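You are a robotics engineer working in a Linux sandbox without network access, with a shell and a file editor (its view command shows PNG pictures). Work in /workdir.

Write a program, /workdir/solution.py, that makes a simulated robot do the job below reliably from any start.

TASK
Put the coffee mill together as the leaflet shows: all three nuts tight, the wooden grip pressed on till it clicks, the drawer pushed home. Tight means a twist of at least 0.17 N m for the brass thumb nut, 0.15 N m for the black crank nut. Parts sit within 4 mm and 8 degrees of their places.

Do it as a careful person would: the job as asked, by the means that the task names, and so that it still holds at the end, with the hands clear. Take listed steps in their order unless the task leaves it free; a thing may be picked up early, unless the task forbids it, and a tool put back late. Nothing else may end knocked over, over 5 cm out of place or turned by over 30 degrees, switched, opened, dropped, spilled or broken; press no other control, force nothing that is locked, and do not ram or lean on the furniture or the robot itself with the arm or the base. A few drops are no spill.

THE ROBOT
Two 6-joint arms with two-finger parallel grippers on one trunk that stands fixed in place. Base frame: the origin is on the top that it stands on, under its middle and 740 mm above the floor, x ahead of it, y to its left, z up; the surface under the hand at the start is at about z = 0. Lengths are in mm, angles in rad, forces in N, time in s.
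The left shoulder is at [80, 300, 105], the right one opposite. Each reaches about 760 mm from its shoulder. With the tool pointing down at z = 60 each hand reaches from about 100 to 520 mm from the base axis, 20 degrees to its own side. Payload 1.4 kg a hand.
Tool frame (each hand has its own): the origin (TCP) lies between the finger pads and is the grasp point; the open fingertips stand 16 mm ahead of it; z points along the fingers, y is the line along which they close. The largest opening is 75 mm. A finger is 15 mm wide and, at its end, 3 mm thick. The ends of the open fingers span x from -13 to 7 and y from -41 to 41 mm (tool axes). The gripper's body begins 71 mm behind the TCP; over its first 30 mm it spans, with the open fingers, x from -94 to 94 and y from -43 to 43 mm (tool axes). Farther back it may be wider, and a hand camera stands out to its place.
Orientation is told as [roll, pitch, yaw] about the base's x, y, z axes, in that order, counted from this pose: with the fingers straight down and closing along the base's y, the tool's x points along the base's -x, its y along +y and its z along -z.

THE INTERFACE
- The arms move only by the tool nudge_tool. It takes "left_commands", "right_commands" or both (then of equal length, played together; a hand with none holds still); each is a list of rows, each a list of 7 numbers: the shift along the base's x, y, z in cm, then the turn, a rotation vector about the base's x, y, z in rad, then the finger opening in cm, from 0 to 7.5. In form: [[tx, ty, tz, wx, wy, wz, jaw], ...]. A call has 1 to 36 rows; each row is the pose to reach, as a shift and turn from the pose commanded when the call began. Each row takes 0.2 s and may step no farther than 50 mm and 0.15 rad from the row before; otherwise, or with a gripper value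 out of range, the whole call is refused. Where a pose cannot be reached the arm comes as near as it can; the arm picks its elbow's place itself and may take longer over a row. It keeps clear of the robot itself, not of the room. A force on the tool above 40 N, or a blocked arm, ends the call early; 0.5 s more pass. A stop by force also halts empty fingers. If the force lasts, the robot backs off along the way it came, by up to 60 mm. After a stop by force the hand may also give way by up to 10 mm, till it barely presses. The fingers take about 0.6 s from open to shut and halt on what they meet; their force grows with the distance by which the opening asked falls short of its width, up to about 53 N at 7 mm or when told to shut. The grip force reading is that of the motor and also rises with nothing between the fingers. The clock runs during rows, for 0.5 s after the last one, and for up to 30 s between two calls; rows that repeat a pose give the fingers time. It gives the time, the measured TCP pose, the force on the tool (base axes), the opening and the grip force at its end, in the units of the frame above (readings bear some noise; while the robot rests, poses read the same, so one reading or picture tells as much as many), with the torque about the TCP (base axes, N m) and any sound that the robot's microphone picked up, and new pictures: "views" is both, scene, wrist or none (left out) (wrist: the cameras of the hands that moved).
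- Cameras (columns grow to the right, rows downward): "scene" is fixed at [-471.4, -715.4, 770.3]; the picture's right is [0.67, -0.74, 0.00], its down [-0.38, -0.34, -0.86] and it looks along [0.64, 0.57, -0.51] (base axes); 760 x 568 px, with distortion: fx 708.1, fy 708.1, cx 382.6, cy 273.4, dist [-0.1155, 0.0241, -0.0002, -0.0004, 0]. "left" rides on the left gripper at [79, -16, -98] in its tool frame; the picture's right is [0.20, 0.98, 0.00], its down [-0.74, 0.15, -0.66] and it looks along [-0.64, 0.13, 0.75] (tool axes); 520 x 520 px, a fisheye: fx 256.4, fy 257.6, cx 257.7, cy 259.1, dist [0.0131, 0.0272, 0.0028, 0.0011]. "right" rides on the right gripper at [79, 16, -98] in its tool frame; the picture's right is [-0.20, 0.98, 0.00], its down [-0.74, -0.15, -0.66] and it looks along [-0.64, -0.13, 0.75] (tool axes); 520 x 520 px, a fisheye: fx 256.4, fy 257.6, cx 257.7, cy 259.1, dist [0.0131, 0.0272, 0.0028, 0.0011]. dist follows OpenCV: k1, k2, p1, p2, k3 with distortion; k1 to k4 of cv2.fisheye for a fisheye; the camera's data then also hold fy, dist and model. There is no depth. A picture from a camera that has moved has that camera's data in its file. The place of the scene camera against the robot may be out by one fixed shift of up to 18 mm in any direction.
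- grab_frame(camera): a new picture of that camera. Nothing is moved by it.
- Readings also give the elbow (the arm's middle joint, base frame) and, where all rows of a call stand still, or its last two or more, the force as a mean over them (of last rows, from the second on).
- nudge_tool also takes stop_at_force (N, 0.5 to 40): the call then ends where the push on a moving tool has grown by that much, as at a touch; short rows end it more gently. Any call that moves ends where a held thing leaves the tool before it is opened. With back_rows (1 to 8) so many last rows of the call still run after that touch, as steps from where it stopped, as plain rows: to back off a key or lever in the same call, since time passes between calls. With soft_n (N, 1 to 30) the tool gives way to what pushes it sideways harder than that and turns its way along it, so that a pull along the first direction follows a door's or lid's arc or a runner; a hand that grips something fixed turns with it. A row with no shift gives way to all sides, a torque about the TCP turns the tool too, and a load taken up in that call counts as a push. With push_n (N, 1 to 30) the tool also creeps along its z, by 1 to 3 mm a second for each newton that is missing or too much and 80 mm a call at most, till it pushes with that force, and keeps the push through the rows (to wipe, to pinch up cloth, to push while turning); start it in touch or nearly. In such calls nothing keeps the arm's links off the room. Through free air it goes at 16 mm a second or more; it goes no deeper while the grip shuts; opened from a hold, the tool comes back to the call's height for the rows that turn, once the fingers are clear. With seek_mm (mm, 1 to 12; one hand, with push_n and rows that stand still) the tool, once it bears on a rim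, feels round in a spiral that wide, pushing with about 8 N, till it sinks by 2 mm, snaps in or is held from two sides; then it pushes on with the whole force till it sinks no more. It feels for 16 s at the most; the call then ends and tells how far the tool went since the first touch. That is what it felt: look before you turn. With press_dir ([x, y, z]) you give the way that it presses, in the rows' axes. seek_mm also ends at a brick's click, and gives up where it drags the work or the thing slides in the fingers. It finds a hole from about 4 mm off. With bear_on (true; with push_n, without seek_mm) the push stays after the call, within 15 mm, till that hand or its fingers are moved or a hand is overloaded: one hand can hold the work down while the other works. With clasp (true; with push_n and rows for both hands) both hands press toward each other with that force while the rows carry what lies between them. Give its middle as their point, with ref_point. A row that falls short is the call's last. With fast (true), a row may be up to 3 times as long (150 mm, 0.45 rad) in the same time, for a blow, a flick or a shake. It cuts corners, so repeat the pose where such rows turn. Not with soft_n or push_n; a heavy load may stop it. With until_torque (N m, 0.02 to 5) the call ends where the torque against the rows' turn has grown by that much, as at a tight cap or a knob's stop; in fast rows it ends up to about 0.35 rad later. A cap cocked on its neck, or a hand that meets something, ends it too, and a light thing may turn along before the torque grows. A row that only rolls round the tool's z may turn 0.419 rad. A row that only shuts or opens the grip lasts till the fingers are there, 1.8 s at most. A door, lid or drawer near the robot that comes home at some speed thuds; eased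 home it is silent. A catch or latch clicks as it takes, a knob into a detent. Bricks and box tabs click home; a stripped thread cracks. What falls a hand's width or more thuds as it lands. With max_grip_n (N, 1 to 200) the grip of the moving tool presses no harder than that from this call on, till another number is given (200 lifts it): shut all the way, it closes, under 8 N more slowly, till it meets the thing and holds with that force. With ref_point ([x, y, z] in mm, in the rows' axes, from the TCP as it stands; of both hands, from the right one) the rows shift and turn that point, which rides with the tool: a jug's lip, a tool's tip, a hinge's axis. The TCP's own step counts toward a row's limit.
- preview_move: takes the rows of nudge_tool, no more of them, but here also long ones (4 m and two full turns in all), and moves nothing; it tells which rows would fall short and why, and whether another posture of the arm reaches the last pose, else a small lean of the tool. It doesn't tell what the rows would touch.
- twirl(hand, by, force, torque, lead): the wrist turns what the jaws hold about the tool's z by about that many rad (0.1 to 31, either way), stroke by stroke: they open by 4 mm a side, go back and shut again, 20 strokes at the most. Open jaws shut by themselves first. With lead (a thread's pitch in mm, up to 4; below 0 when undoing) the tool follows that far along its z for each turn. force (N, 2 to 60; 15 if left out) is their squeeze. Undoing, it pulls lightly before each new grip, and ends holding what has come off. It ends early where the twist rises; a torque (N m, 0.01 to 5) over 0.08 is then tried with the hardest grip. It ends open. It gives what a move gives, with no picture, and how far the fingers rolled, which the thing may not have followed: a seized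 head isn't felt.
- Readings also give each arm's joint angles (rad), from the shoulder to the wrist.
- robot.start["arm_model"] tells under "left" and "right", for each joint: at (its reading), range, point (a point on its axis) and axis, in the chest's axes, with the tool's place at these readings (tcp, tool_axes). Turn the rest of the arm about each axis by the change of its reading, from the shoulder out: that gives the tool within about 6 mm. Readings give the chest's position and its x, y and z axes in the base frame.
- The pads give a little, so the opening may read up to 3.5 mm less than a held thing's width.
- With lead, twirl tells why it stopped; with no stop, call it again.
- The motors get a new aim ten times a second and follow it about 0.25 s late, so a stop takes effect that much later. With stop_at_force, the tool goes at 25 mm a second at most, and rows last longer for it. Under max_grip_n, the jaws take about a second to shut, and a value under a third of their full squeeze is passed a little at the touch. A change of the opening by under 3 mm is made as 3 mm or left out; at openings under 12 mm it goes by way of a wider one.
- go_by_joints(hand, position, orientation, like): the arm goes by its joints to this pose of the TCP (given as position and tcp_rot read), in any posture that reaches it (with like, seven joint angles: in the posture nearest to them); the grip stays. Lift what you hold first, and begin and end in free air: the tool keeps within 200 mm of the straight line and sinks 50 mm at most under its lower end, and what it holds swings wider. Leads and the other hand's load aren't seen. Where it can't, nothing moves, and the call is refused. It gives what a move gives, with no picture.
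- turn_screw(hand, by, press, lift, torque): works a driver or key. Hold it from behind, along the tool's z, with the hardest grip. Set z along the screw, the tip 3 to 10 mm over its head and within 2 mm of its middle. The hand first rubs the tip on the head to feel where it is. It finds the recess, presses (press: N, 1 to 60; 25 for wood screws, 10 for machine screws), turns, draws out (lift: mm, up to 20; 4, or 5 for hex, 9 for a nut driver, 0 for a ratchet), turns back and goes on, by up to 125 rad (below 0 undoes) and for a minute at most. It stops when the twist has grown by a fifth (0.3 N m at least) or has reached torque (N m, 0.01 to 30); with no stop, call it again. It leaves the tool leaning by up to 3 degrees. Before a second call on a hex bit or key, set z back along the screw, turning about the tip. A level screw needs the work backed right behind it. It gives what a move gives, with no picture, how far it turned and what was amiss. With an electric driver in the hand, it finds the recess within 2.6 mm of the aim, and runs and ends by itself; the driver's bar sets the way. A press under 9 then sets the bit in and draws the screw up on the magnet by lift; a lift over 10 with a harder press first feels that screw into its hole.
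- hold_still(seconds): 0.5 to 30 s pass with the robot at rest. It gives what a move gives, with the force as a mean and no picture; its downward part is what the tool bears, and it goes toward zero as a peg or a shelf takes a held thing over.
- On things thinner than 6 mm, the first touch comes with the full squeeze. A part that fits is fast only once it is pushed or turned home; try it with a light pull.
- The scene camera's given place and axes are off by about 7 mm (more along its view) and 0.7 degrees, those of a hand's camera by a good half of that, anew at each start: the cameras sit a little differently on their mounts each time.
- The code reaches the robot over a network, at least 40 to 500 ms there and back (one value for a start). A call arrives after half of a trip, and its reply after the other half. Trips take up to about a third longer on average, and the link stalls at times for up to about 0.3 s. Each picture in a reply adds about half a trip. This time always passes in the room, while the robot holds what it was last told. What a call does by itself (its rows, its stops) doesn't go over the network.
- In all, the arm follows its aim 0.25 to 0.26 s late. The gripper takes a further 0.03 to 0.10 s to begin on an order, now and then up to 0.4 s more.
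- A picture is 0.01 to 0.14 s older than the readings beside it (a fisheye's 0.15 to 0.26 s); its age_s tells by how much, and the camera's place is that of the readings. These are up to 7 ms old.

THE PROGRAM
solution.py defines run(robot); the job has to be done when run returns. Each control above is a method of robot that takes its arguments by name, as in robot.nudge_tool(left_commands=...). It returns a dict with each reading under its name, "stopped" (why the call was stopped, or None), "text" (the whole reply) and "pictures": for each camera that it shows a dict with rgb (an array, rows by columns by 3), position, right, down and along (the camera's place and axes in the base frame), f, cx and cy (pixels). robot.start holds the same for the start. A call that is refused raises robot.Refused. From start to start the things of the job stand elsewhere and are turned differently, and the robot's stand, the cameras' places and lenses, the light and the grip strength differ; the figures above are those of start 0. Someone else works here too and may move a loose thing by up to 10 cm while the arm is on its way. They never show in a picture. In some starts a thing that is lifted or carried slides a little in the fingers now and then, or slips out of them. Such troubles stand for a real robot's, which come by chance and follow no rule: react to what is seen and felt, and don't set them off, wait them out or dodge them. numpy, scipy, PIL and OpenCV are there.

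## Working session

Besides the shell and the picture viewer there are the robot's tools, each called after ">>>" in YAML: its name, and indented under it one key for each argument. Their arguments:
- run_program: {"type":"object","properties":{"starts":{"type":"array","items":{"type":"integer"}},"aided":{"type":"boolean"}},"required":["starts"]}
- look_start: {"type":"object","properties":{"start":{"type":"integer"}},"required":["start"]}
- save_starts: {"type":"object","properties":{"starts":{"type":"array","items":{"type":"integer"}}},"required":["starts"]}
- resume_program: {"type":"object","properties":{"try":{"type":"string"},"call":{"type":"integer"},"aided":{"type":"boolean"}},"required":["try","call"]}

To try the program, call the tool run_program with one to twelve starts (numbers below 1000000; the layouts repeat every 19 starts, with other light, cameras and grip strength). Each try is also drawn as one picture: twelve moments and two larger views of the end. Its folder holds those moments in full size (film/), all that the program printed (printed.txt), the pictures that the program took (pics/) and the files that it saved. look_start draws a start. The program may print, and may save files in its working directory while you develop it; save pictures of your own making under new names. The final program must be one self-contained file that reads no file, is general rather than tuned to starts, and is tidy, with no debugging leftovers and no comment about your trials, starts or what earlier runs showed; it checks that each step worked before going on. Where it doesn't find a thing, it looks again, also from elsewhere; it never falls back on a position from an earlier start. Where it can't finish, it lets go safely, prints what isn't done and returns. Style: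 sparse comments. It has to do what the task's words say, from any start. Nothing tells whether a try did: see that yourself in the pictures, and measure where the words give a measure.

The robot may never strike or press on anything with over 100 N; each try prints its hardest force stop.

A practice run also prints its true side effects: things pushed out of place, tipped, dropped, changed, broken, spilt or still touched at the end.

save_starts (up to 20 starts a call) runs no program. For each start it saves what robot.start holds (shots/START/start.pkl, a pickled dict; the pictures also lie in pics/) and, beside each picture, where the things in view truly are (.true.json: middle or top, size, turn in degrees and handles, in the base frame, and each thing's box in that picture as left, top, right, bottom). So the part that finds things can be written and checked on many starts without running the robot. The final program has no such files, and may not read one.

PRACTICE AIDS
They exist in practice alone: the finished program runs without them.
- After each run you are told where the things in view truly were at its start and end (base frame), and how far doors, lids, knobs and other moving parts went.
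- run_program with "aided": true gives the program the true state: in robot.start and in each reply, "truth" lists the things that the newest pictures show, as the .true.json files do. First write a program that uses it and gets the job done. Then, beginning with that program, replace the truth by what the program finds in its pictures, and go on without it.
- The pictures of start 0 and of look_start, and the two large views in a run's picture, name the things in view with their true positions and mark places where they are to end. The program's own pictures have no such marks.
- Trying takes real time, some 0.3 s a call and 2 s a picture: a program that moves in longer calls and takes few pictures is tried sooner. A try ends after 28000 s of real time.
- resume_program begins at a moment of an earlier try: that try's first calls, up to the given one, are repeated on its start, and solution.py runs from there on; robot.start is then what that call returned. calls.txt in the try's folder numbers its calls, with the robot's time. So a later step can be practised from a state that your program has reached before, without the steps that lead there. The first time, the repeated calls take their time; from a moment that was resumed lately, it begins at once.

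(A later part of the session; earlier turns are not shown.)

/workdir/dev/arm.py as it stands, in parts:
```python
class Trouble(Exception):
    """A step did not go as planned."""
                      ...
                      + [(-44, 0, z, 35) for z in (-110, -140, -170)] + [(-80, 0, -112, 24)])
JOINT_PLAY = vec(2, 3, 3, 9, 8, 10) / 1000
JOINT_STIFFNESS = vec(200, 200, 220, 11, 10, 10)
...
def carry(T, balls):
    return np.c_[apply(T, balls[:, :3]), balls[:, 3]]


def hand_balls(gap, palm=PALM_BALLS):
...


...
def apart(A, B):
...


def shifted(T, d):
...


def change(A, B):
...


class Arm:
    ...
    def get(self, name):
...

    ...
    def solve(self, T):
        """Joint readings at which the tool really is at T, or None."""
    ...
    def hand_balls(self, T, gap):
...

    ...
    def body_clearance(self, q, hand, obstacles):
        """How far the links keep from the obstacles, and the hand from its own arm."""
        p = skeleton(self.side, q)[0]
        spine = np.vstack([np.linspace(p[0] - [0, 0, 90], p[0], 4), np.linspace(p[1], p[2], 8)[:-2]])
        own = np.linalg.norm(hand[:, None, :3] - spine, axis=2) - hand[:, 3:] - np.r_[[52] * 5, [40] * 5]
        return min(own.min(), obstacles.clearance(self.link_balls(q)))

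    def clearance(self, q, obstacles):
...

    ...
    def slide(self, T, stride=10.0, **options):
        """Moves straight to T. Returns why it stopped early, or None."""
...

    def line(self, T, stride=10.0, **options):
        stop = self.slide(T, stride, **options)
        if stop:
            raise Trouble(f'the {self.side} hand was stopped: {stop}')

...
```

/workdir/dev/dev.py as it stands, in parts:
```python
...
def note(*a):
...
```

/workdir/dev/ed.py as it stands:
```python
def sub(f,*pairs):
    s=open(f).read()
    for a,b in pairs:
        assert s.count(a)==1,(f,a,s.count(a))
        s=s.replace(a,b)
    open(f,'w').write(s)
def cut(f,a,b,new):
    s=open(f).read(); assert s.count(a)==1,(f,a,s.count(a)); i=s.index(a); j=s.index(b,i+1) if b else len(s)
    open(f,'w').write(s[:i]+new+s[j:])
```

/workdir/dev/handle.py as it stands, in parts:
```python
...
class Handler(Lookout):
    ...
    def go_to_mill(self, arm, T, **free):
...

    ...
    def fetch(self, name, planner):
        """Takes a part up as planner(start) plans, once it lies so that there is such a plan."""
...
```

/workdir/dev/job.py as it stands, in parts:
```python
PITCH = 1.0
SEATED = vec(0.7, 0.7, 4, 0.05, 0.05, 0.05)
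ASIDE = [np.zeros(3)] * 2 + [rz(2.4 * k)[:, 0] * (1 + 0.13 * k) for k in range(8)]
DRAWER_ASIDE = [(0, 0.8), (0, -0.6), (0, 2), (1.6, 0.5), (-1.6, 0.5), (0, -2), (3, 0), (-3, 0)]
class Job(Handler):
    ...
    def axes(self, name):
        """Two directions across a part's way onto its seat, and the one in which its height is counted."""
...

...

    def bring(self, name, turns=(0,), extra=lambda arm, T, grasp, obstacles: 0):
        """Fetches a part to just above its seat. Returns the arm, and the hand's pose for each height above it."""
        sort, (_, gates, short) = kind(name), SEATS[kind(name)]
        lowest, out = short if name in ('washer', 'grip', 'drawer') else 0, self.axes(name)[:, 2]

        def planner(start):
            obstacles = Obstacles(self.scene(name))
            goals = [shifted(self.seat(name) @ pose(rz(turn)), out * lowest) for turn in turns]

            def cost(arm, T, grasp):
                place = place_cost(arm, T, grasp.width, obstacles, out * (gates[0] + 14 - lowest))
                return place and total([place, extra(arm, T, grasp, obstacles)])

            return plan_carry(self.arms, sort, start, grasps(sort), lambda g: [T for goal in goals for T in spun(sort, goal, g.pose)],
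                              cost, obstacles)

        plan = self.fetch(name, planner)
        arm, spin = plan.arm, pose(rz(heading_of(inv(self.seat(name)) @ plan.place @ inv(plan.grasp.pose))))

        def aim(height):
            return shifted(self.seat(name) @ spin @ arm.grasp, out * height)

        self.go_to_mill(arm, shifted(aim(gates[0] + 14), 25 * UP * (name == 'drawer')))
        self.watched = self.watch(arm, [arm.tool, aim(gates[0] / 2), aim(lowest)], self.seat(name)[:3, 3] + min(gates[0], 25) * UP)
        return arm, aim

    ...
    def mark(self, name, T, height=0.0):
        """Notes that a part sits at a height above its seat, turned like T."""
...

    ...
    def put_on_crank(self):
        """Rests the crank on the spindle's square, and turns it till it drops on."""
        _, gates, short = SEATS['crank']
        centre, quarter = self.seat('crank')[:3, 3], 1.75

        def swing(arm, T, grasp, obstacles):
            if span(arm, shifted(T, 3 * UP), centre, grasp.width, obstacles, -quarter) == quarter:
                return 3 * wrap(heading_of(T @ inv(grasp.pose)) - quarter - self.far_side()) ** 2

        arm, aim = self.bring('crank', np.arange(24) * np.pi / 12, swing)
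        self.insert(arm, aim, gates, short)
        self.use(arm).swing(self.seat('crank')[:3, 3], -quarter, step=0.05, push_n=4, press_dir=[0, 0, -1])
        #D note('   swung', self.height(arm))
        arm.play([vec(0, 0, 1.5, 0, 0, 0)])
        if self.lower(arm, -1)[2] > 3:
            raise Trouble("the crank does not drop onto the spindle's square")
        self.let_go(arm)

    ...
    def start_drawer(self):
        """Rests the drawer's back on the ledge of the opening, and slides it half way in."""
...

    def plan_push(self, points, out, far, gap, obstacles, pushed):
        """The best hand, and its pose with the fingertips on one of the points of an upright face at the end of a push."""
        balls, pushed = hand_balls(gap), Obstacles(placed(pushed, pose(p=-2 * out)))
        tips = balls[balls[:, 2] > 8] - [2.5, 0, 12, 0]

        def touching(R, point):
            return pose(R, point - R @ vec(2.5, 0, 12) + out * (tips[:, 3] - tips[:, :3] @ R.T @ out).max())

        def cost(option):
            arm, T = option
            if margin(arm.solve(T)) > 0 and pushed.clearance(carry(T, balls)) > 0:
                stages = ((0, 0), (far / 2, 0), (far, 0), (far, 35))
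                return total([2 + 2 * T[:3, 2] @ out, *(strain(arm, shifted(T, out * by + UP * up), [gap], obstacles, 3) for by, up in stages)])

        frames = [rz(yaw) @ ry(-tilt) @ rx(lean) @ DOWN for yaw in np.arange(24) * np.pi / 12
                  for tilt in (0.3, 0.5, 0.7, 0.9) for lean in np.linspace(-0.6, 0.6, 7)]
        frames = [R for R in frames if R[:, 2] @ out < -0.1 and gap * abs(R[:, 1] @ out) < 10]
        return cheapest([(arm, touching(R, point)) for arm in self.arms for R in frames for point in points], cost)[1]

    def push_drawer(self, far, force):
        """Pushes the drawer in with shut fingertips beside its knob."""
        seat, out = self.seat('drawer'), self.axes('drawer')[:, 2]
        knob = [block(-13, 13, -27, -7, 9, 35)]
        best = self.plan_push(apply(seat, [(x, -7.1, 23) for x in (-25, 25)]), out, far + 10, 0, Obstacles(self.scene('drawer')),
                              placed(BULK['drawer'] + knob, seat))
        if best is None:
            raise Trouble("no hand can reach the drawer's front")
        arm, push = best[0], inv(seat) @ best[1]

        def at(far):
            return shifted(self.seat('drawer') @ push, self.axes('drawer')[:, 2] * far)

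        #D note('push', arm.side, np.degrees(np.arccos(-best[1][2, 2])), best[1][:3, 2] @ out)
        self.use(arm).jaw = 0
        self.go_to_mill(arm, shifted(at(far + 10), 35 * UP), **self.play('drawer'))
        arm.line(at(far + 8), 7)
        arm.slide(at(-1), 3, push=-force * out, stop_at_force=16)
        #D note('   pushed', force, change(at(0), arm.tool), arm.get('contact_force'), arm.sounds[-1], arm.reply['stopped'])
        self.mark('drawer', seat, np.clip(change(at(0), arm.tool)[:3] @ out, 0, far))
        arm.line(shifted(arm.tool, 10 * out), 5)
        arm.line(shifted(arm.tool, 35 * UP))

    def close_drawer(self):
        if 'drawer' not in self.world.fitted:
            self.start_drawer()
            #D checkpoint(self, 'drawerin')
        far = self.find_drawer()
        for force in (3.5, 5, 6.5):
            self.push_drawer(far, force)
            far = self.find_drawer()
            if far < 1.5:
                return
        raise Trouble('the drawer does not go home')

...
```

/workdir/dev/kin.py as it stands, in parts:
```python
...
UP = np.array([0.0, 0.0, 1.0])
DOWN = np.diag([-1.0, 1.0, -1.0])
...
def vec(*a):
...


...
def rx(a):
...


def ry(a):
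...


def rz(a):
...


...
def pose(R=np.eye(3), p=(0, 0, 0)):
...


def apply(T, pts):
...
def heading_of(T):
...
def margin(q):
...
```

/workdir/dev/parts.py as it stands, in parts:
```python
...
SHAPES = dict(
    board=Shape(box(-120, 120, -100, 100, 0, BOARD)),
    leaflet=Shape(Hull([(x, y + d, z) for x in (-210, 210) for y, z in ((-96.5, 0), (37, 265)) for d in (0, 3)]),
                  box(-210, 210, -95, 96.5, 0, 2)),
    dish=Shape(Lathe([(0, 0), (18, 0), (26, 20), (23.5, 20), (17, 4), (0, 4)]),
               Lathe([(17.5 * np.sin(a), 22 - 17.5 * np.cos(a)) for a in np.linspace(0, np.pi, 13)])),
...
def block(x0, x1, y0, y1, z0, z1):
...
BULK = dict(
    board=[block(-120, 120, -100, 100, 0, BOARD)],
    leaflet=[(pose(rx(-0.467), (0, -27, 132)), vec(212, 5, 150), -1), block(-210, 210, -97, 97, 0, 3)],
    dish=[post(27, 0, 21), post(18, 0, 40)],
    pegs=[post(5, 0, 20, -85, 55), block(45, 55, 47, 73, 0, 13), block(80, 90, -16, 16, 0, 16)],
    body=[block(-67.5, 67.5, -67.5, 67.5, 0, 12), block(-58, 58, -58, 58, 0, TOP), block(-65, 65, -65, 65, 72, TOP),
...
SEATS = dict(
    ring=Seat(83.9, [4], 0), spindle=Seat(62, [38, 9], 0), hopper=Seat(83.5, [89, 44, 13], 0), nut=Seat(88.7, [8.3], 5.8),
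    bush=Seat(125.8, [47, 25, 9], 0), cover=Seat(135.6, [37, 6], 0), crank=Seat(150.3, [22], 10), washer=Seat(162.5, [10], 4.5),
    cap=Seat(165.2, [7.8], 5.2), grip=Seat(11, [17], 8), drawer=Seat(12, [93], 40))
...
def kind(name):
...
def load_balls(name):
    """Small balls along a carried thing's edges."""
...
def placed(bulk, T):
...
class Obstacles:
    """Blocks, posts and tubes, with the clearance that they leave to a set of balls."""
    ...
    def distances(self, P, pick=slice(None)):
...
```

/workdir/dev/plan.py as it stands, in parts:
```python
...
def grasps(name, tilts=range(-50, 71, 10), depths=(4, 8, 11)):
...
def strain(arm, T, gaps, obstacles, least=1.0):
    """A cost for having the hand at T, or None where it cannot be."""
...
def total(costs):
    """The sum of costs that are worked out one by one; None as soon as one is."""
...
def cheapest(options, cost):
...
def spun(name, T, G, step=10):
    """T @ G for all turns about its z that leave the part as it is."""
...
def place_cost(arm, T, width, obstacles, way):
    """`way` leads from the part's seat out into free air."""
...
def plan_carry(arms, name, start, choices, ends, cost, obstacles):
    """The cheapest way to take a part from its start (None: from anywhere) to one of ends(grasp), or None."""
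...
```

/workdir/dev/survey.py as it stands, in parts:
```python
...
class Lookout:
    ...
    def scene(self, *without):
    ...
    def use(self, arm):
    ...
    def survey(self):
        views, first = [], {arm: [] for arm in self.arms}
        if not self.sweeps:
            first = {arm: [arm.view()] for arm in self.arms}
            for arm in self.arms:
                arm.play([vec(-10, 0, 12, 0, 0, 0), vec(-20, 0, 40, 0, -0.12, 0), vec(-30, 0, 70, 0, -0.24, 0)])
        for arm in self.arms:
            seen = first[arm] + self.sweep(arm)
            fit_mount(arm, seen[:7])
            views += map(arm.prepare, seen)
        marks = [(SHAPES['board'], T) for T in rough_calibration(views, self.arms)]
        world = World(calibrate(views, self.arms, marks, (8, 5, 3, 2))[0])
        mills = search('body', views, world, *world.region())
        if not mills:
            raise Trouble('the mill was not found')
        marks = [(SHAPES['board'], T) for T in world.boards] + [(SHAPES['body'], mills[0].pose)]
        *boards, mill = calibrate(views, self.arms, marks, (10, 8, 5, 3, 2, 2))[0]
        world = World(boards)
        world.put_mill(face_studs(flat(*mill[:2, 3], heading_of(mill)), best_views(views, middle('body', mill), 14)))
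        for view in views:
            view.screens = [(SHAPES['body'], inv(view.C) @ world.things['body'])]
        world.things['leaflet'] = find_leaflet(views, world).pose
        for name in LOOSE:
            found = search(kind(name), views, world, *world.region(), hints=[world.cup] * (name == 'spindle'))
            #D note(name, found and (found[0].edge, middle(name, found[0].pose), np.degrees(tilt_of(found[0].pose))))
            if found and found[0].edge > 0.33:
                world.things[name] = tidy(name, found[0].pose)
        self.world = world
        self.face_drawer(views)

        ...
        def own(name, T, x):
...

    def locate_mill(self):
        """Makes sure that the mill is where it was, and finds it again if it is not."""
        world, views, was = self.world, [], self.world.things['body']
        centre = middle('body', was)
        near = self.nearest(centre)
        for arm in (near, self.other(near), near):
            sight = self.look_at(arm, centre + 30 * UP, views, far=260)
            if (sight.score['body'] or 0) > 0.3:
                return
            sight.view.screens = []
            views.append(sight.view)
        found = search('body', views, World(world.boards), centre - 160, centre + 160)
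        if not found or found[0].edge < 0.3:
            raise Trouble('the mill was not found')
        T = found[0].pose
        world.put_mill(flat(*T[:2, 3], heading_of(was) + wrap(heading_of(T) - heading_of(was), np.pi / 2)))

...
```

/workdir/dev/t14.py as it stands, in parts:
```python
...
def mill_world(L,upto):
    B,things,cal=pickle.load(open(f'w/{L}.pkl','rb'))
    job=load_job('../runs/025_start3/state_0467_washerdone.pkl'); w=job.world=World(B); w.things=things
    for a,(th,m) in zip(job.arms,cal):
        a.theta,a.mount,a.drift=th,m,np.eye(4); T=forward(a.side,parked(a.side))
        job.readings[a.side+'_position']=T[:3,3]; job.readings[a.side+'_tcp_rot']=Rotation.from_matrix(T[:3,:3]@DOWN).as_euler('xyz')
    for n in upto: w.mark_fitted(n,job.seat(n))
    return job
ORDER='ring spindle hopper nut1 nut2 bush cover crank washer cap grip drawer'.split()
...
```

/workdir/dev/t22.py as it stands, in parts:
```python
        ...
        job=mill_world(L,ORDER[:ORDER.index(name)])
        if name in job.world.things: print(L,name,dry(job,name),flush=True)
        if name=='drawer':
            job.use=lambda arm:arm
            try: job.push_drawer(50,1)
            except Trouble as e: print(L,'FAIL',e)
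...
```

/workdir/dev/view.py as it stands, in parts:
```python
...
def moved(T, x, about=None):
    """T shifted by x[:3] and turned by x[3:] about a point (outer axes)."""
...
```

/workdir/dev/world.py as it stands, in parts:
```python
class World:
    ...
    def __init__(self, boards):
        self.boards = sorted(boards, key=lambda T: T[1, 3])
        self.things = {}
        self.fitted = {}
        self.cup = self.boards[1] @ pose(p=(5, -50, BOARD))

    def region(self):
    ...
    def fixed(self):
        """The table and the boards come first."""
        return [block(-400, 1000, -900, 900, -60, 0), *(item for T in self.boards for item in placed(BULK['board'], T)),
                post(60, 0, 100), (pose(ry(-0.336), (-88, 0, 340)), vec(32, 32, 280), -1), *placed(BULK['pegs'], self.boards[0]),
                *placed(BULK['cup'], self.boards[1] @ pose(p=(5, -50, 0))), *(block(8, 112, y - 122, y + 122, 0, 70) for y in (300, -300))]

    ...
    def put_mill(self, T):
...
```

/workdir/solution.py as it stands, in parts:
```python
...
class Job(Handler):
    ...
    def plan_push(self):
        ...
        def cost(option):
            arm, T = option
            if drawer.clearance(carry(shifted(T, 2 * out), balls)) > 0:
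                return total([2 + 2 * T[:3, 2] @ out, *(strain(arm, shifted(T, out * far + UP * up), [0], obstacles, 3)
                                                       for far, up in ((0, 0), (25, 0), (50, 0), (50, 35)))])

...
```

>>> resume_program:
  try: "032_start3"
  call: 796
  aided: true

```text
start 3: the program ran to its end; ended at 2367 s after 33 calls; force stops 1, the hardest at 44 N; side effects: none; picture: runs/037_start3/film.png
truly, at the start (base frame, mm): coffee mill body middle [269.0, 71.0, 49.0], turned -93.0 degrees; ring burr middle [225.0, 187.0, 16.0], turned 28.0 degrees; burr spindle middle [230.0, 295.0, 64.0], turned -90.0 degrees; copper hopper middle [360.0, 247.0, 34.0], turned 150.0 degrees; spindle bush middle [185.0, -182.0, 17.0], turned -90.0 degrees; hopper cover middle [277.0, -110.0, 15.0], turned -90.0 degrees; mill crank middle [340.0, -177.0, 23.0], turned -90.0 degrees; brass washer middle [280.0, -245.0, 18.0], turned -90.0 degrees; grounds drawer middle [172.0, 389.0, 30.0], turned 175.0 degrees; brass thumb nut middle [342.0, -51.0, 18.0], turned -25.0 degrees; brass thumb nut middle [227.0, -184.0, 18.0], turned 37.0 degrees; black crank nut middle [282.0, -46.0, 20.0], turned -9.0 degrees; wooden crank grip middle [406.0, -174.0, 13.0], turned -83.0 degrees; table football ball middle [354.0, -357.0, 22.0], turned 106.0 degrees; small ball dish middle [354.0, -357.0, 10.0], turned -74.0 degrees; burr board middle [280.0, 300.0, 17.0], turned -90.0 degrees
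truly, at the end (base frame, mm): coffee mill body middle [270.0, 72.0, 49.0], turned -92.0 degrees; burr spindle middle [270.0, 72.0, 118.0], turned 174.0 degrees; copper hopper middle [270.0, 72.0, 110.0], turned 133.0 degrees; hopper cover middle [269.0, 72.0, 143.0], turned -75.0 degrees; mill crank middle [268.0, 29.0, 164.0], turned -92.0 degrees; brass washer middle [269.0, 71.0, 163.0], turned -70.0 degrees; grounds drawer middle [247.0, 74.0, 35.0], turned -92.0 degrees; brass thumb nut middle [225.0, 120.0, 99.0], turned 143.0 degrees; black crank nut middle [269.0, 71.0, 177.0], turned -50.0 degrees; wooden crank grip middle [266.0, -14.0, 178.0], turned 29.0 degrees; red-striped towel middle [346.0, 521.0, 20.0], its own corners [[441.0, 598.0, 2.0], [374.0, 513.0, 1.0], [283.0, 443.0, 1.0], [299.0, 630.0, 1.0]], 24% lying open; table football ball middle [354.0, -357.0, 22.0], turned 106.0 degrees; small ball dish middle [354.0, -357.0, 10.0], turned -74.0 degrees; burr board middle [280.0, 300.0, 17.0], turned -90.0 degrees; crank board middle [280.0, -160.0, 10.0], turned -90.0 degrees
829 calls; ['799 the left hand was stopped: stopped in row 6 (left hand): the']
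```

```bash
cd /workdir/dev; ./lg 037 230 796 850 | grep -v guesses
```

```text
[796] ===== 13 drawer
[796] ---- checkpoint step13
[797] drawer 6.29 [-0.49 -3.9 48.48] [([193 76 34] [6 63] -93 5) ([269 72 49] [0 97] -93 0)]
[797] push left 52.47 -0.77
[798] at mill 0.62
[799] TROUBLE the left hand was stopped: stop6: the force on the tool passed its limit at 44 N (the readings are from after the stop); the commanded pose is now the measured one
[799] ---- checkpoint trouble
[804] drawer 6.53 [-1.98 -2.28 46.18] [([196 77 35] [6 63] -95 5) ([269 72 49] [0 97] -93 0)]
[804] push left 52.47 -0.77
[805] at mill 0.57
[807] pushed 3.50 [-1.98 2.05 -3.08][ 0.5 0.8 -0.3] [-8.80 0.80 1.30] None
[810] drawer 3.96 [-1.02 -0.42 0.4 ] [([245 74 35] [12 58] -93 0) ([269 72 49] [0 97] -93 0)]
[810] push left 50.86 -0.76
[811] at mill 0.59
[813] pushed 7 [ 1.8 3.28 -1.1 ][ 0.8 -0.3 0.2] [-11.50 -1.90 0.10] None
[816] drawer 4.22 [-0.61 0.17 0.72] [([245 74 35] [12 58] -93 0) ([269 72 49] [0 97] -93 0)]
[816] push left 50.86 -0.76
[817] at mill 0.61
[819] pushed 10 [-0.02 2.36 -2.35][ 1. -0.1 -0.4] [-1.30 3.30 -0.20] stop4: the force on the tool changed by as much as was asked; the commanded pose now lies on the row's line, as far along as the tool got
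[822] drawer 4.19 [-0.64 -0.44 0.32] [([245 74 35] [12 58] -93 0) ([269 72 49] [0 97] -93 0)]
[822] push left 50.86 -0.76
[823] at mill 0.61
[825] pushed 14 [0.84 5.3 0.15][ 0.7 -1.8 0.6] [1.50 3.30 -0.80] stop3: the force on the tool changed by as much as was asked; the commanded pose now lies on the row's line, as far along as the tool got
[828] drawer 4 [-0.55 -0.09 0.63] [([247 74 35] [12 58] -92 0) ([270 72 49] [0 97] -92 0)]
[829] ---- checkpoint end
```

```bash
cd /workdir/dev; grep -E "^(79[7-9]|80[0-7]) " ../runs/037*/trace.txt | cut -c1-250; OBS=1 ./lg 037 200 798 798;  OBS=1 ./lg 037 200 805 805; python mont.py 0.9 2 ../runs/037*/o0798*.png ../runs/037*/o0805*.png
```

```text
797 nudge_tool left (25, [3.8, 6.84, 1.2, -0.29, -0.03, 2.08, 7.5]) {'views': 'wrist'} [207.9, 79.4, 152.8] [1.5, -2.3, 0.8] [0.06, 0.04, -0.03] 74.8 None {}
798 nudge_tool left (10, [-9.06, 1.48, -7.16, -0.02, -0.64, -0.33, 0.0]) {'views': 'wrist'} [118.5, 95.3, 80.2] [0.4, -2.6, 1.8] [0.04, 0.07, -0.01] 0.0 None {}
799 nudge_tool left (6, [0.35, 0.25, -3.68, 0.02, -0.02, -0.03, 0.0]) {'views': 'none'} [121.1, 97.4, 52.3] [-0.2, -0.7, -0.8] [0.02, 0.03, -0.03] 0.0 stopped in row 6 (left hand): the force on the tool passed its limit at 44 N (the readings are from
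800 nudge_tool left (2, [0.0, 0.0, 0.0, 0.0, 0.0, 0.0, 1.4]) {'views': 'none'} [121.5, 99.5, 53.9] [-1.2, -2.5, 0.7] [-0.03, 0.0, 0.01] 13.9 None {'stops so far': '1, the hardest at 44 N'}
801 nudge_tool left (6, [-2.9, 1.08, 1.84, 0.01, 0.01, 0.01, 1.4]) {'views': 'none', 'stop_at_force': 20} [93.4, 109.8, 71.6] [1.8, 1.8, -1.0] [0.03, -0.04, -0.02] 13.9 None {'stops so far': '1, the hardest at 44 N'}
802 nudge_tool left (26, [17.64, 38.28, 19.39, -0.13, 0.24, 1.14, 1.4]) {'views': 'none'} [265.7, 492.6, 263.4] [1.1, 1.5, 1.6] [-0.05, 0.01, 0.07] 13.9 None {'stops so far': '1, the hardest at 44 N'}
803 nudge_tool left (17, [-1.65, -39.41, -1.75, -0.03, 0.05, -1.61, 7.5]) {'views': 'wrist'} [253.2, 100.5, 247.7] [1.8, -0.4, 1.9] [0.0, 0.02, 0.05] 75.1 None {'stops so far': '1, the hardest at 44 N'}
804 nudge_tool left (11, [-4.62, -1.93, -9.54, 0.13, 0.31, 0.84, 7.5]) {'views': 'wrist'} [206.5, 79.3, 153.1] [1.9, 0.7, 0.9] [-0.04, -0.01, -0.05] 75.1 None {'stops so far': '1, the hardest at 44 N'}
805 nudge_tool left (10, [-8.6, 1.33, -7.12, -0.04, -0.64, -0.34, 0.0]) {'views': 'wrist'} [119.8, 96.2, 80.6] [-1.0, -2.1, 1.0] [0.11, 0.05, 0.01] 0.0 None {'stops so far': '1, the hardest at 44 N'}
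806 nudge_tool left (6, [0.33, 0.12, -3.73, 0.02, 0.01, -0.04, 0.0]) {'views': 'none'} [125.4, 97.3, 45.1] [-0.7, 0.9, 1.9] [0.0, -0.04, 0.0] 0.0 None {'stops so far': '1, the hardest at 44 N'}
807 nudge_tool left (18, [6.37, -0.34, 0.8, -0.01, -0.05, 0.01, 0.0]) {'views': 'none', 'stop_at_force': 16} [178.3, 93.3, 45.1] [-8.8, 0.8, 1.3] [0.06, -0.05, 0.07] 0.0 None {'stops so far': '1, the hardest at 44 N'}
[798] obs [-0.59 0.55 0.15][0.3 0.1 0.2] mill [ 1.32 -1.23 -0.02] (crank [-0. -0.04 -0. ][-0.2 0.5 0. ]) (drawer [-4.14 0.82 0.36][-0.6 -5.2 1. ]) hop:38 nut:25 nut:34 cra:33 gri:63 dra:65 bod:61
[798] at mill 0.62
[805] obs [-0.63 0.77 -0.09][-0.1 -0.2 0.2] mill [ 1.42 -1.72 -0.02] (crank [-0.01 -0.02 0.01][-0.5 0.4 -0.3]) (drawer [-2.16 1.35 0.08][-0.5 -5.3 0.6]) hop:28 nut:22 nut:33 cra:37 gri:63 dra:61 bod:5
[805] at mill 0.57
```

View /tmp/a.png

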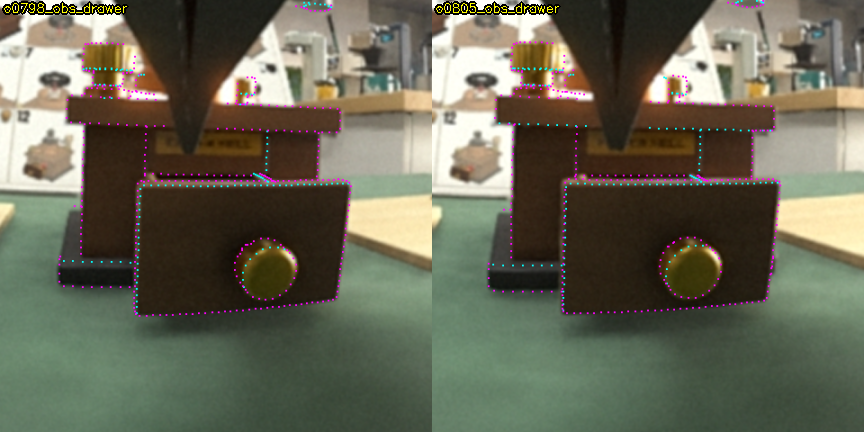

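```bash
cd /workdir/dev; cat > /tmp/e.py <<'E'
from ed import *
sub('arm.py',("""    def line(self, T, stride=10.0, **options):
        stop = self.slide(T, stride, **options)
""","""    def line(self, T, stride=10.0, look=False):
        stop = self.slide(T, stride, look=look, stop_at_force=22)
"""))
cut('job.py','    def plan_push(self','    def close_drawer(self):','''    def plan_push(self, points, out, far, gap, obstacles, pushed):
        """The best hand, and its pose with the fingertips on one of the points of an upright face at the end of a push."""
        balls, pushed = hand_balls(gap), Obstacles(placed(pushed, pose(p=-2 * out)))
        tips = balls[balls[:, 2] > 8] - [2.5, 0, 12, 0]

        def touching(R, point):
            return pose(R, point - R @ vec(2.5, 0, 12) + out * (tips[:, 3] - tips[:, :3] @ R.T @ out).max())

        def cost(option):
            arm, T = option
            if margin(arm.solve(T)) > 0 and pushed.clearance(carry(T, balls)) > 0:
                stages = ((0, 0), (far / 2, 0), (far + 16, 0), (far + 16, 35))
                return total([2 + 2 * T[:3, 2] @ out, *(strain(arm, shifted(T, out * by + UP * up), [gap], obstacles, 3) for by, up in stages)])

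        frames = [rz(yaw) @ ry(-tilt) @ rx(lean) @ DOWN for yaw in heading_of(pose(p=out).T[:, ::-1]) + np.arange(24) * np.pi / 12
                  for tilt in (0.3, 0.5, 0.7, 0.9) for lean in np.linspace(-0.6, 0.6, 7)]
        frames = [R for R in frames if R[:, 2] @ out < -0.1 and gap * abs(R[:, 1] @ out) < 3]
        return cheapest([(arm, touching(R, point)) for arm in self.arms for R in frames for point in points], cost)[1]

    def push(self, arm, T, out, far, gap, force):
        """Comes down in front of something that stands far out, and pushes it till the hand is at T."""
        #D note('push', arm.side, np.degrees(np.arccos(-T[2, 2])), T[:3, 2] @ out, far)
        self.use(arm).jaw = gap
        self.go_to_mill(arm, shifted(T, (far + 16) * out + 35 * UP))
        arm.line(shifted(T, (far + 16) * out), 7)
        arm.slide(T, 3, push=-force * out, stop_at_force=force + 13)
        #D note('   pushed', force, change(T, arm.tool), arm.get('contact_force'), arm.sounds[-1], arm.reply['stopped'])
        left = np.clip(change(T, arm.tool)[:3] @ out, 0, far)
        arm.line(shifted(arm.tool, 12 * out), 5)
        arm.line(shifted(arm.tool, 35 * UP))
        return left

    def push_drawer(self, far, force):
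        """Pushes the drawer in with shut fingertips beside its knob."""
        seat, out = self.seat('drawer'), self.axes('drawer')[:, 2]
        best = self.plan_push(apply(seat, [(x, -6, 23) for x in (-25, 25)]), out, far, 0, Obstacles(self.scene('drawer')),
                              placed(BULK['drawer'] + [block(-13, 13, -27, -7, 9, 35)], seat))
        if best is None:
            raise Trouble("no hand can reach the drawer's front")
        self.mark('drawer', seat, self.push(*best, out, far, 0, force))

    def make_room(self):
        """Pushes the mill a finger's width or two if the drawer has no way into it where it stands."""
        world, mill = self.world, self.world.things['body']

        def works(T):
            world.put_mill(T)
            base = carry(shifted(T, 2 * UP), load_balls('body'))
            found = Obstacles(world.fixed()[1:]).clearance(base) > 2 and self.planner('drawer')(None)
            world.put_mill(mill)
            return found

        if self.planner('drawer')(None):
            return
        for far in (12, 24, 34):
            for out in (mill[:3, :3] @ rz(k * np.pi / 2) @ vec(0, -1, 0) for k in range(4)):
                T = shifted(mill, -far * out)
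                if np.linalg.norm(T[:3, 3] - world.home) < 38 and works(T):
                    best = self.plan_push([T[:3, 3] + 57.2 * out + 32 * UP], out, far, 75, Obstacles(self.scene('body')), placed(BULK['body'], T))
                    if best:
                        world.put_mill(shifted(T, out * self.push(*best, out, far, 75, 11)))
                        return self.locate_mill(True)

''')
sub('job.py',("for yaw in heading_of(pose(p=out).T[:, ::-1]) + np.arange(24) * np.pi / 12","for yaw in np.arctan2(out[1], out[0]) + np.arange(24) * np.pi / 12"),
("""        if 'drawer' not in self.world.fitted:
            self.start_drawer()
""","""        if 'drawer' not in self.world.fitted:
            self.make_room()
            self.start_drawer()
"""))
cut('job.py','    def bring(self, name','        arm, spin = plan.arm','''    def planner(self, name, turns=(0,), extra=lambda arm, T, grasp, obstacles: 0):
        """A function that plans the carry of a part from a start to its seat."""
        sort, (_, gates, short) = kind(name), SEATS[kind(name)]
        lowest, out = short * (name in LET_GO_EARLY), self.axes(name)[:, 2]

        def plan(start):
            obstacles = Obstacles(self.scene(name))
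            goals = [shifted(self.seat(name) @ pose(rz(turn)), out * lowest) for turn in turns]
            if name == 'drawer' and obstacles.clearance(carry(shifted(self.seat(name), out * (gates[0] + 14)), load_balls(name))) < 0:
                return None

            def cost(arm, T, grasp):
                place = place_cost(arm, T, grasp.width, obstacles, out * (gates[0] + 14 - lowest))
                return place and total([place, extra(arm, T, grasp, obstacles)])

            return plan_carry(self.arms, sort, start, grasps(sort), lambda g: [T for goal in goals for T in spun(sort, goal, g.pose)],
                              cost, obstacles)

        return plan

    def bring(self, name, **choice):
        """Fetches a part to just above its seat. Returns the arm, and the hand's pose for each height above it."""
        _, gates, short = SEATS[kind(name)]
        lowest, out = short * (name in LET_GO_EARLY), self.axes(name)[:, 2]
        plan = self.fetch(name, self.planner(name, **choice))
''')
sub('job.py',("self.bring('crank', np.arange(24) * np.pi / 12, swing)","self.bring('crank', turns=np.arange(24) * np.pi / 12, extra=swing)"),
("PITCH = 1.0\n","PITCH = 1.0\nLET_GO_EARLY = ('washer', 'grip', 'drawer')\n"))
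sub('survey.py',('''    def locate_mill(self):
        """Makes sure that the mill is where it was, and finds it again if it is not."""
''','''    def locate_mill(self, moved_it=False):
        """Makes sure that the mill is where it was, and finds it again if it is not."""
'''),("if (sight.score['body'] or 0) > 0.3:","if (sight.score['body'] or 0) > (0.45 if moved_it else 0.3):"),
("""        for view in views:
            view.screens = [(SHAPES['body'], inv(view.C) @ world.things['body'])]
        world.things['leaflet']""","""        world.home = world.things['body'][:3, 3]
        for view in views:
            view.screens = [(SHAPES['body'], inv(view.C) @ world.things['body'])]
        world.things['leaflet']"""))
sub('t14.py',("w.things=things\n","w.things=things; w.home=things['body'][:3,3]\n"))
sub('t22.py',("""        if name in job.world.things: print""","""        if name=='drawer':
            job.push=lambda arm,T,out,far,*a:print('  mill pushed',arm.side,-out*far,np.degrees(np.arccos(-T[2,2]))) or 0; job.locate_mill=lambda *a:0; job.make_room(); del job.push
        if name in job.world.things: print"""))
E
./py /tmp/e.py; (./py t22.py drawer 0 1 2 3 4 5 6 7 8 9 > /tmp/a.txt & ./py t22.py drawer 10 11 12 13 14 15 16 17 18 > /tmp/b.txt; wait); cat /tmp/a.txt /tmp/b.txt
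```

```text
0 drawer l 1.1 tilt 0/0 0s
1 drawer l>0(0)@[390 429] l 0.5 tilt 0/0 1s
1 FAIL no hand can reach the drawer's front
2 drawer l 3.4 tilt 10/10 0s
3 drawer l>0(0)@[315 367] l 0.9 tilt 0/0 1s
4 drawer l 1.7 tilt 10/10 0s
5 drawer l 0.7 tilt 12/10 0s
6 drawer l 1.5 tilt 10/10 0s
7 drawer l 2.6 tilt 30/29 0s
8 drawer l 1.9 tilt 10/10 0s
9 drawer l 4.0 tilt 29/29 0s
9 FAIL no hand can reach the drawer's front
10 drawer l 0.9 tilt 0/0 0s
11 drawer l 0.7 tilt 0/0 0s
12 drawer FAIL no hand can bring the drawer to its place 0s
13 drawer l 2.1 tilt 9/10 0s
14 drawer l 1.4 tilt 0/0 0s
14 FAIL no hand can reach the drawer's front
15 drawer FAIL no hand can bring the drawer to its place 0s
15 FAIL no hand can reach the drawer's front
16 drawer l 3.0 tilt 10/10 0s
17 drawer l 0.6 tilt 0/0 0s
18 drawer l 2.7 tilt 9/10 0s
```

```bash
cd /workdir/dev; cat > t23.py <<'E'
from t14 import *
for L in map(int,sys.argv[1:]):
    job=mill_world(L,ORDER[:11]); w=job.world
    print(L,'mill',w.things['body'][:2,3],'leaflet',w.things['leaflet'][:2,3],np.degrees(heading_of(w.things['leaflet'])).round(),[b[:2,3] for b in w.boards])
    seat=job.seat('drawer'); out=job.axes('drawer')[:,2]; ob=Obstacles(job.scene('drawer'))
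    for h in (93,100,107):
        b=carry(shifted(seat,out*h),load_balls('drawer')); d=(ob.distances(b[:,:3])-b[:,3]).min(1); print('  ',h,d.min().round(),d.argmin(),len(d))
    b=carry(shifted(w.things['body'],2*UP),load_balls('body')); print('  base',(Obstacles(w.fixed()).distances(b[:,:3])-b[:,3]).min(1).round())
E
./py t23.py 12 15; ls ../shots/15/pics
```

```text
12 mill [265.15 177.38] leaflet [567.67 157.66] -88.0 [array([273.21, -58.68]), array([271.  , 404.45])]
   93 -26.0 9 45
   100 -27.0 9 45
   107 -28.0 9 45
  base [  0.  42.  32. 164. 191.  72. 207. 244. 130.  84. 305.]
15 mill [351.89  10.93] leaflet [628.06  14.85] -91.0 [array([ 330.79, -214.85]), array([332.3, 246.7])]
   93 -2.0 14 45
   100 -1.0 13 45
   107 -2.0 11 45
  base [  0.  29.  39. 219. 251.  62. 194. 235. 136. 203. 210.]
000_left.json
000_left.png
000_left.true.json
000_right.json
000_right.png
000_right.true.json
000_scene.json
000_scene.png
000_scene.true.json
```

View /workdir/shots/15/pics/000_scene.png

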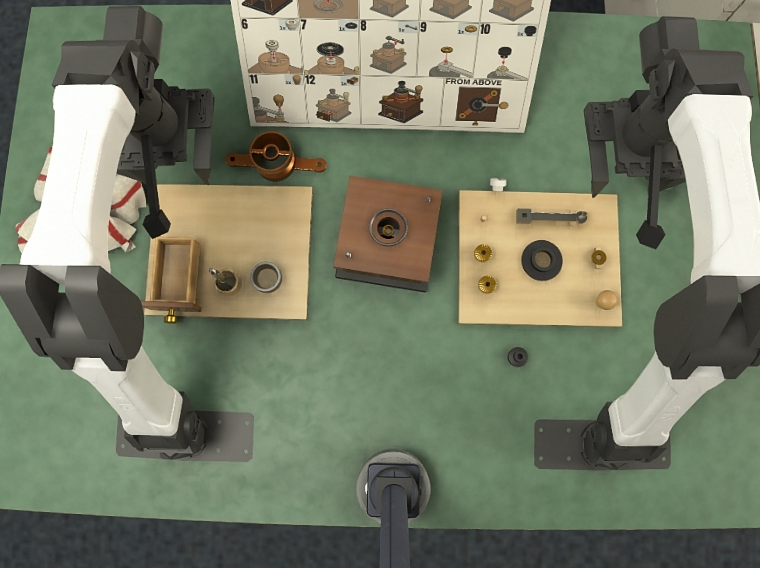

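```bash
cd /workdir/dev; cat > /tmp/e.py <<'E'
from ed import *
sub('world.py',(", *(block(8, 112, y - 122, y + 122, 0, 70) for y in (300, -300))]",", *BASES.items]"))
sub('arm.py',("JOINT_PLAY = vec","BASES = Obstacles(block(16, 104, y - 106, y + 106, 0, 66) for y in (300, -300))\nJOINT_PLAY = vec"),
("return min(own.min(), obstacles","return min(own.min(), BASES.clearance(hand) - 7, obstacles"))
cut('job.py','    def plan_push(self','    def close_drawer(self):','''    def plan_push(self, points, out, far, gap, obstacles, pushed):
        """The best hand, and its pose with the fingertips on one of the points of an upright face at the end of a push."""
        balls, pushed = hand_balls(gap) - [2.5, 0, 12, 0], Obstacles(placed(pushed, pose(p=-2 * out)))

        def touching(R, point):
            P = balls[:, :3] @ R.T
            depth = (balls[:, 3] - P @ out)[P[:, 2] < 26 + balls[:, 3] / 2].max()
            return pose(R, point - R @ vec(2.5, 0, 12) + out * depth)

        def cost(option):
            arm, T = option
            if margin(arm.solve(T)) > 0 and pushed.clearance(carry(T, hand_balls(gap))) > 0:
                stages = ((0, 0), (far / 2, 0), (far + 14, 0), (far + 14, 35))
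                return total([2 + 2 * T[:3, 2] @ out, *(strain(arm, shifted(T, out * by + UP * up), [gap], obstacles, 3) for by, up in stages)])

        frames = [rz(np.arctan2(out[1], out[0]) + yaw) @ ry(-tilt) @ rx(lean) @ DOWN for yaw in np.arange(24) * np.pi / 12
                  for tilt in (0, 0.3, 0.5, 0.7, 0.9) for lean in np.linspace(-0.6, 0.6, 7)]
        frames = [R for R in frames if R[:, 2] @ out < 0.1 and gap * abs(R[:, 1] @ out) < 3]
        return cheapest([(arm, touching(R, point)) for arm in self.arms for R in frames for point in points], cost)[1]

    def push(self, arm, T, out, far, gap, forces):
        """Comes down in front of something that stands far out, and pushes it till the hand is at T. Returns what is left."""
        #D note('push', arm.side, np.degrees(np.arccos(-T[2, 2])), T[:3, 2] @ out, far)
        self.use(arm).jaw = gap
        self.go_to_mill(arm, shifted(T, (far + 14) * out + 35 * UP))
        arm.line(shifted(T, (far + 14) * out), 7)
        for force in forces:
            arm.slide(T, 3, push=-force * out, stop_at_force=force + 13)
            left = np.clip(change(T, arm.tool)[:3] @ out, 0, far)
            #D note('   pushed', force, change(T, arm.tool), arm.get('contact_force'), arm.sounds[-1], arm.reply['stopped'])
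            if left < 2:
                break
        arm.line(shifted(arm.tool, 12 * out), 5)
        arm.line(shifted(arm.tool, 35 * UP))
        return left

    def push_drawer(self, far, force):
        """Pushes the drawer in with shut fingertips beside its knob, part of the way first if no hand has room for more."""
        out = self.axes('drawer')[:, 2]
        for left in (0, far / 2):
            goal = shifted(self.seat('drawer'), left * out)
            best = self.plan_push(apply(goal, [(x, -6, 23) for x in (-25, 25)]), out, far - left, 0, Obstacles(self.scene('drawer')),
                                  placed(BULK['drawer'] + [block(-13, 13, -27, -7, 9, 35)], goal))
            if best:
                return self.mark('drawer', goal, left + self.push(*best, out, far - left, 0, [force]))
        raise Trouble("no hand can reach the drawer's front")

    def make_room(self):
        """Pushes the mill a little way if the drawer has no way into it where it stands."""
        world, mill = self.world, self.world.things['body']

        def works(T):
            world.put_mill(T)
            found = Obstacles(world.fixed()[1:]).clearance(carry(T, load_balls('body'))) > 2 and self.planner('drawer')(None)
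            world.put_mill(mill)
            return found

        if self.planner('drawer')(None):
            return
        for far in (12, 22, 32, 40):
            for out in (mill[:3, :3] @ rz(k * np.pi / 2) @ vec(0, -1, 0) for k in range(4)):
                T = shifted(mill, -far * out)
                if np.linalg.norm(T[:3, 3] - world.home) < 43 and works(shifted(T, 3 * out)):
                    best = self.plan_push([T[:3, 3] + 57.2 * out + 32 * UP], out, far, 75, Obstacles(self.scene('body')), placed(BULK['body'], T))
                    if best:
                        world.put_mill(shifted(T, out * self.push(*best, out, far, 75, range(6, 22, 2))))
                        return self.locate_mill(True)

''')
sub('job.py',("if name == 'drawer' and obstacles.clearance(carry(shifted(self.seat(name), out * (gates[0] + 14)), load_balls(name))) < 0:\n                return None",
"if name == 'drawer' and not self.has_way(name, out * (gates[0] + 12)):\n                return None"),
("    def planner(self, name","""    def has_way(self, name, way):
        others = Obstacles(self.scene(name, 'body')[1:])
        return all(others.clearance(carry(shifted(self.seat(name), way * share), load_balls(name))) > 0 for share in (0.5, 0.75, 1))

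    def planner(self, name"""),
("for force in (3.5, 5, 6.5):","for force in (3.5, 4.5, 5.5, 6.5):"))
E
./py /tmp/e.py; (./py t22.py drawer 0 1 2 3 4 5 6 7 8 9 > /tmp/a.txt & ./py t22.py drawer 10 11 12 13 14 15 16 17 18 > /tmp/b.txt; wait); cat /tmp/a.txt /tmp/b.txt
```

```text
0 drawer l 1.1 tilt 0/0 0s
1 drawer l>0(0)@[390 429] l 0.5 tilt 0/0 1s
2 drawer l 3.4 tilt 10/10 0s
3 drawer l>0(0)@[315 367] l 0.9 tilt 0/0 1s
4 drawer l 1.7 tilt 10/10 0s
5 drawer l 0.7 tilt 12/10 0s
6 drawer l 1.5 tilt 10/10 0s
7 drawer l 2.6 tilt 30/29 0s
8 drawer l 1.9 tilt 10/10 0s
9 drawer l>0(0)@[270 414] l 0.8 tilt 0/0 1s
10 drawer l 0.9 tilt 0/0 0s
11 drawer l 0.7 tilt 0/0 0s
12 drawer FAIL no hand can bring the drawer to its place 0s
13 drawer l 2.1 tilt 9/10 0s
14 drawer l 1.4 tilt 0/0 0s
15 drawer FAIL no hand can bring the drawer to its place 0s
16 drawer l 3.0 tilt 10/10 0s
17 drawer l 0.6 tilt 0/0 0s
18 drawer l 2.7 tilt 9/10 0s
```

```bash
cd /workdir/dev; cat > t23.py <<'E'
from t14 import *
for L in map(int,sys.argv[1:]):
    job=mill_world(L,ORDER[:11]); w=job.world; mill=w.things['body']
    for far in (0,12,22,32,40):
        for k in range(4 if far else 1):
            out=mill[:3,:3]@rz(k*np.pi/2)@vec(0,-1,0); T=shifted(mill,-far*out); w.put_mill(T)
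            c=Obstacles(w.fixed()[1:]).clearance(carry(T,load_balls('body'))); hw=job.has_way('drawer',job.axes('drawer')[:,2]*105); p=job.planner('drawer')(None)
            w.put_mill(mill)
            best=hw and job.plan_push([T[:3, 3] + 57.2 * out + 32 * UP], out, far, 75, Obstacles(job.scene('body')), placed(BULK['body'], T))
            if hw or not far: print(L,far,k,round(c),hw,p and round(p.cost,1),bool(best))
E
./py t23.py 12 15
```

```text
12 0 0 32 False None False
12 32 0 36 True 3.4 False
12 40 0 36 True 0.5 False
12 40 3 2 True 0.7 False
15 0 0 29 False None False
15 12 0 31 True 1.4 False
15 12 1 17 True 1.4 False
15 22 0 32 True 1.4 False
15 22 1 7 True 1.4 False
15 32 0 34 True 1.1 False
15 32 1 -2 True 1.5 False
15 40 0 33 True 1.1 False
15 40 1 -2 True 1.3 False
```

```bash
cd /workdir/dev; cat > /tmp/e.py <<'E'
from ed import *
cut('job.py','    def make_room(self):','    def close_drawer(self):','''    def make_room(self):
        """Pushes the mill a little way, or round a little, if the drawer has no way into it where it stands."""
        world, mill = self.world, self.world.things['body']

        def works(T):
            world.put_mill(T)
            found = Obstacles(world.fixed()[1:]).clearance(carry(T, load_balls('body'))) > 2 and self.planner('drawer')(None)
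            world.put_mill(mill)
            return found

        for far in (12, 20, 28, 38):
            for face in (mill @ pose(rz(k * np.pi / 2)) for k in range(4)):
                for aside in (0, -42, 42)[int(face[:3, 1] @ mill[:3, 1] > 0.5):]:
                    share = far / (MILL_GYRATION ** 2 + aside ** 2)
                    T = moved(mill, np.r_[face[:3, 1] * share * MILL_GYRATION ** 2, 0, 0, share * aside])
                    goal, (off, angle) = T @ inv(mill) @ face, apart(T, world.home)
                    if off < 42 and angle < 0.42 and works(moved(mill, 0.8 * change(mill, T))):
                        best = self.plan_push([apply(goal, (aside, -57.2, 32))], -goal[:3, 1], far, Obstacles(self.scene('body')),
                                              placed(BULK['body'], T))
                        if best:
                            #D note('make room', far, aside, change(mill, T))
                            left = self.push(*best, -goal[:3, 1], far, range(6, 22, 2))
                            world.put_mill(moved(mill, change(mill, T) * (1 - left / far)))
                            return self.locate_mill(0.45)
        raise Trouble('the drawer has no room in front of the mill')

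''')
sub('job.py',("def plan_push(self, points, out, far, gap, obstacles, pushed)","def plan_push(self, points, out, far, obstacles, pushed)"),
("hand_balls(gap) - [2.5","hand_balls(0) - [2.5"),("carry(T, hand_balls(gap))","carry(T, hand_balls(0))"),("UP * up), [gap], obstacles, 3)","UP * up), [0], obstacles, 3)"),
("""        frames = [R for R in frames if R[:, 2] @ out < 0.1 and gap * abs(R[:, 1] @ out) < 3]
        return cheapest([(arm, touching(R, point)) for arm in self.arms for R in frames for point in points], cost)[1]""",
"""        poses = [touching(R, point) for R in frames for point in points if R[:, 2] @ out < 0.1]
        return cheapest([(arm, T) for arm in self.arms for T in poses], cost)[1]"""),
("def push(self, arm, T, out, far, gap, forces)","def push(self, arm, T, out, far, forces)"),("self.use(arm).jaw = gap\n","self.use(arm).jaw = 0\n"),
("far - left, 0, Obstacles","far - left, Obstacles"),("far - left, 0, [force]","far - left, [force]"),
("PITCH = 1.0\n","PITCH = 1.0\nMILL_GYRATION = 60.0\n"),
("""            self.make_room()
            self.start_drawer()""","""            for _ in range(3):
                if self.planner('drawer')(None):
                    break
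                self.make_room()
            self.start_drawer()"""))
sub('survey.py',("def locate_mill(self, moved_it=False)","def locate_mill(self, sure=0.3)"),("> (0.45 if moved_it else 0.3):","> sure:"),("world.home = world.things['body'][:3, 3]","world.home = world.things['body']"))
sub('world.py',("        self.fitted = {}\n","        self.fitted = {}\n        self.home = None\n"))
sub('t14.py',("w.home=things['body'][:3,3]","w.home=things['body']"))
sub('t22.py',("job.make_room();","job.planner('drawer')(None) or job.make_room();"))
E
./py /tmp/e.py; time NOTE=1 ./py t22.py drawer 12 15
```

```text
make room 28 42 [18.7  -1.81  0.    0.    0.    0.22]
  mill pushed right [27.79  3.43  0.  ] 43.58934089035178
shift drawer 0.1628268128043317 -> 0 left [315.   466.32   8.  ] 0 2.3355847664874014 0.1628268128043317 0.0 0.0
plan drawer left 1.363301595363974 10.000000000000012 10.000000000000012 [-0.55 -2.3  40.66]
12 drawer l>0(0)@[315 466] l 1.4 tilt 10/10 2s
push left 50.8574838165129 -0.7752282283217222 50
make room 12 -42 [-7.97  1.15  0.    0.    0.   -0.09]
  mill pushed right [-11.66   2.82   0.  ] 34.37746770784939
shift drawer 0.833268144609948 -> 0 left [165.    85.15   0.  ] 0 1.5060339754434626 0.833268144609948 0.0 0.0
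plan drawer right 1.2663846332610114 19.999999999999993 19.999999999999993 [-2.67 -2.3  44.04]
15 drawer l>0(0)@[165  85] r 1.3 tilt 19/19 1s
push right 55.07241312882405 -0.3894183423086505 50
real	0m8.854s
user	0m8.796s
sys	0m0.041s
```

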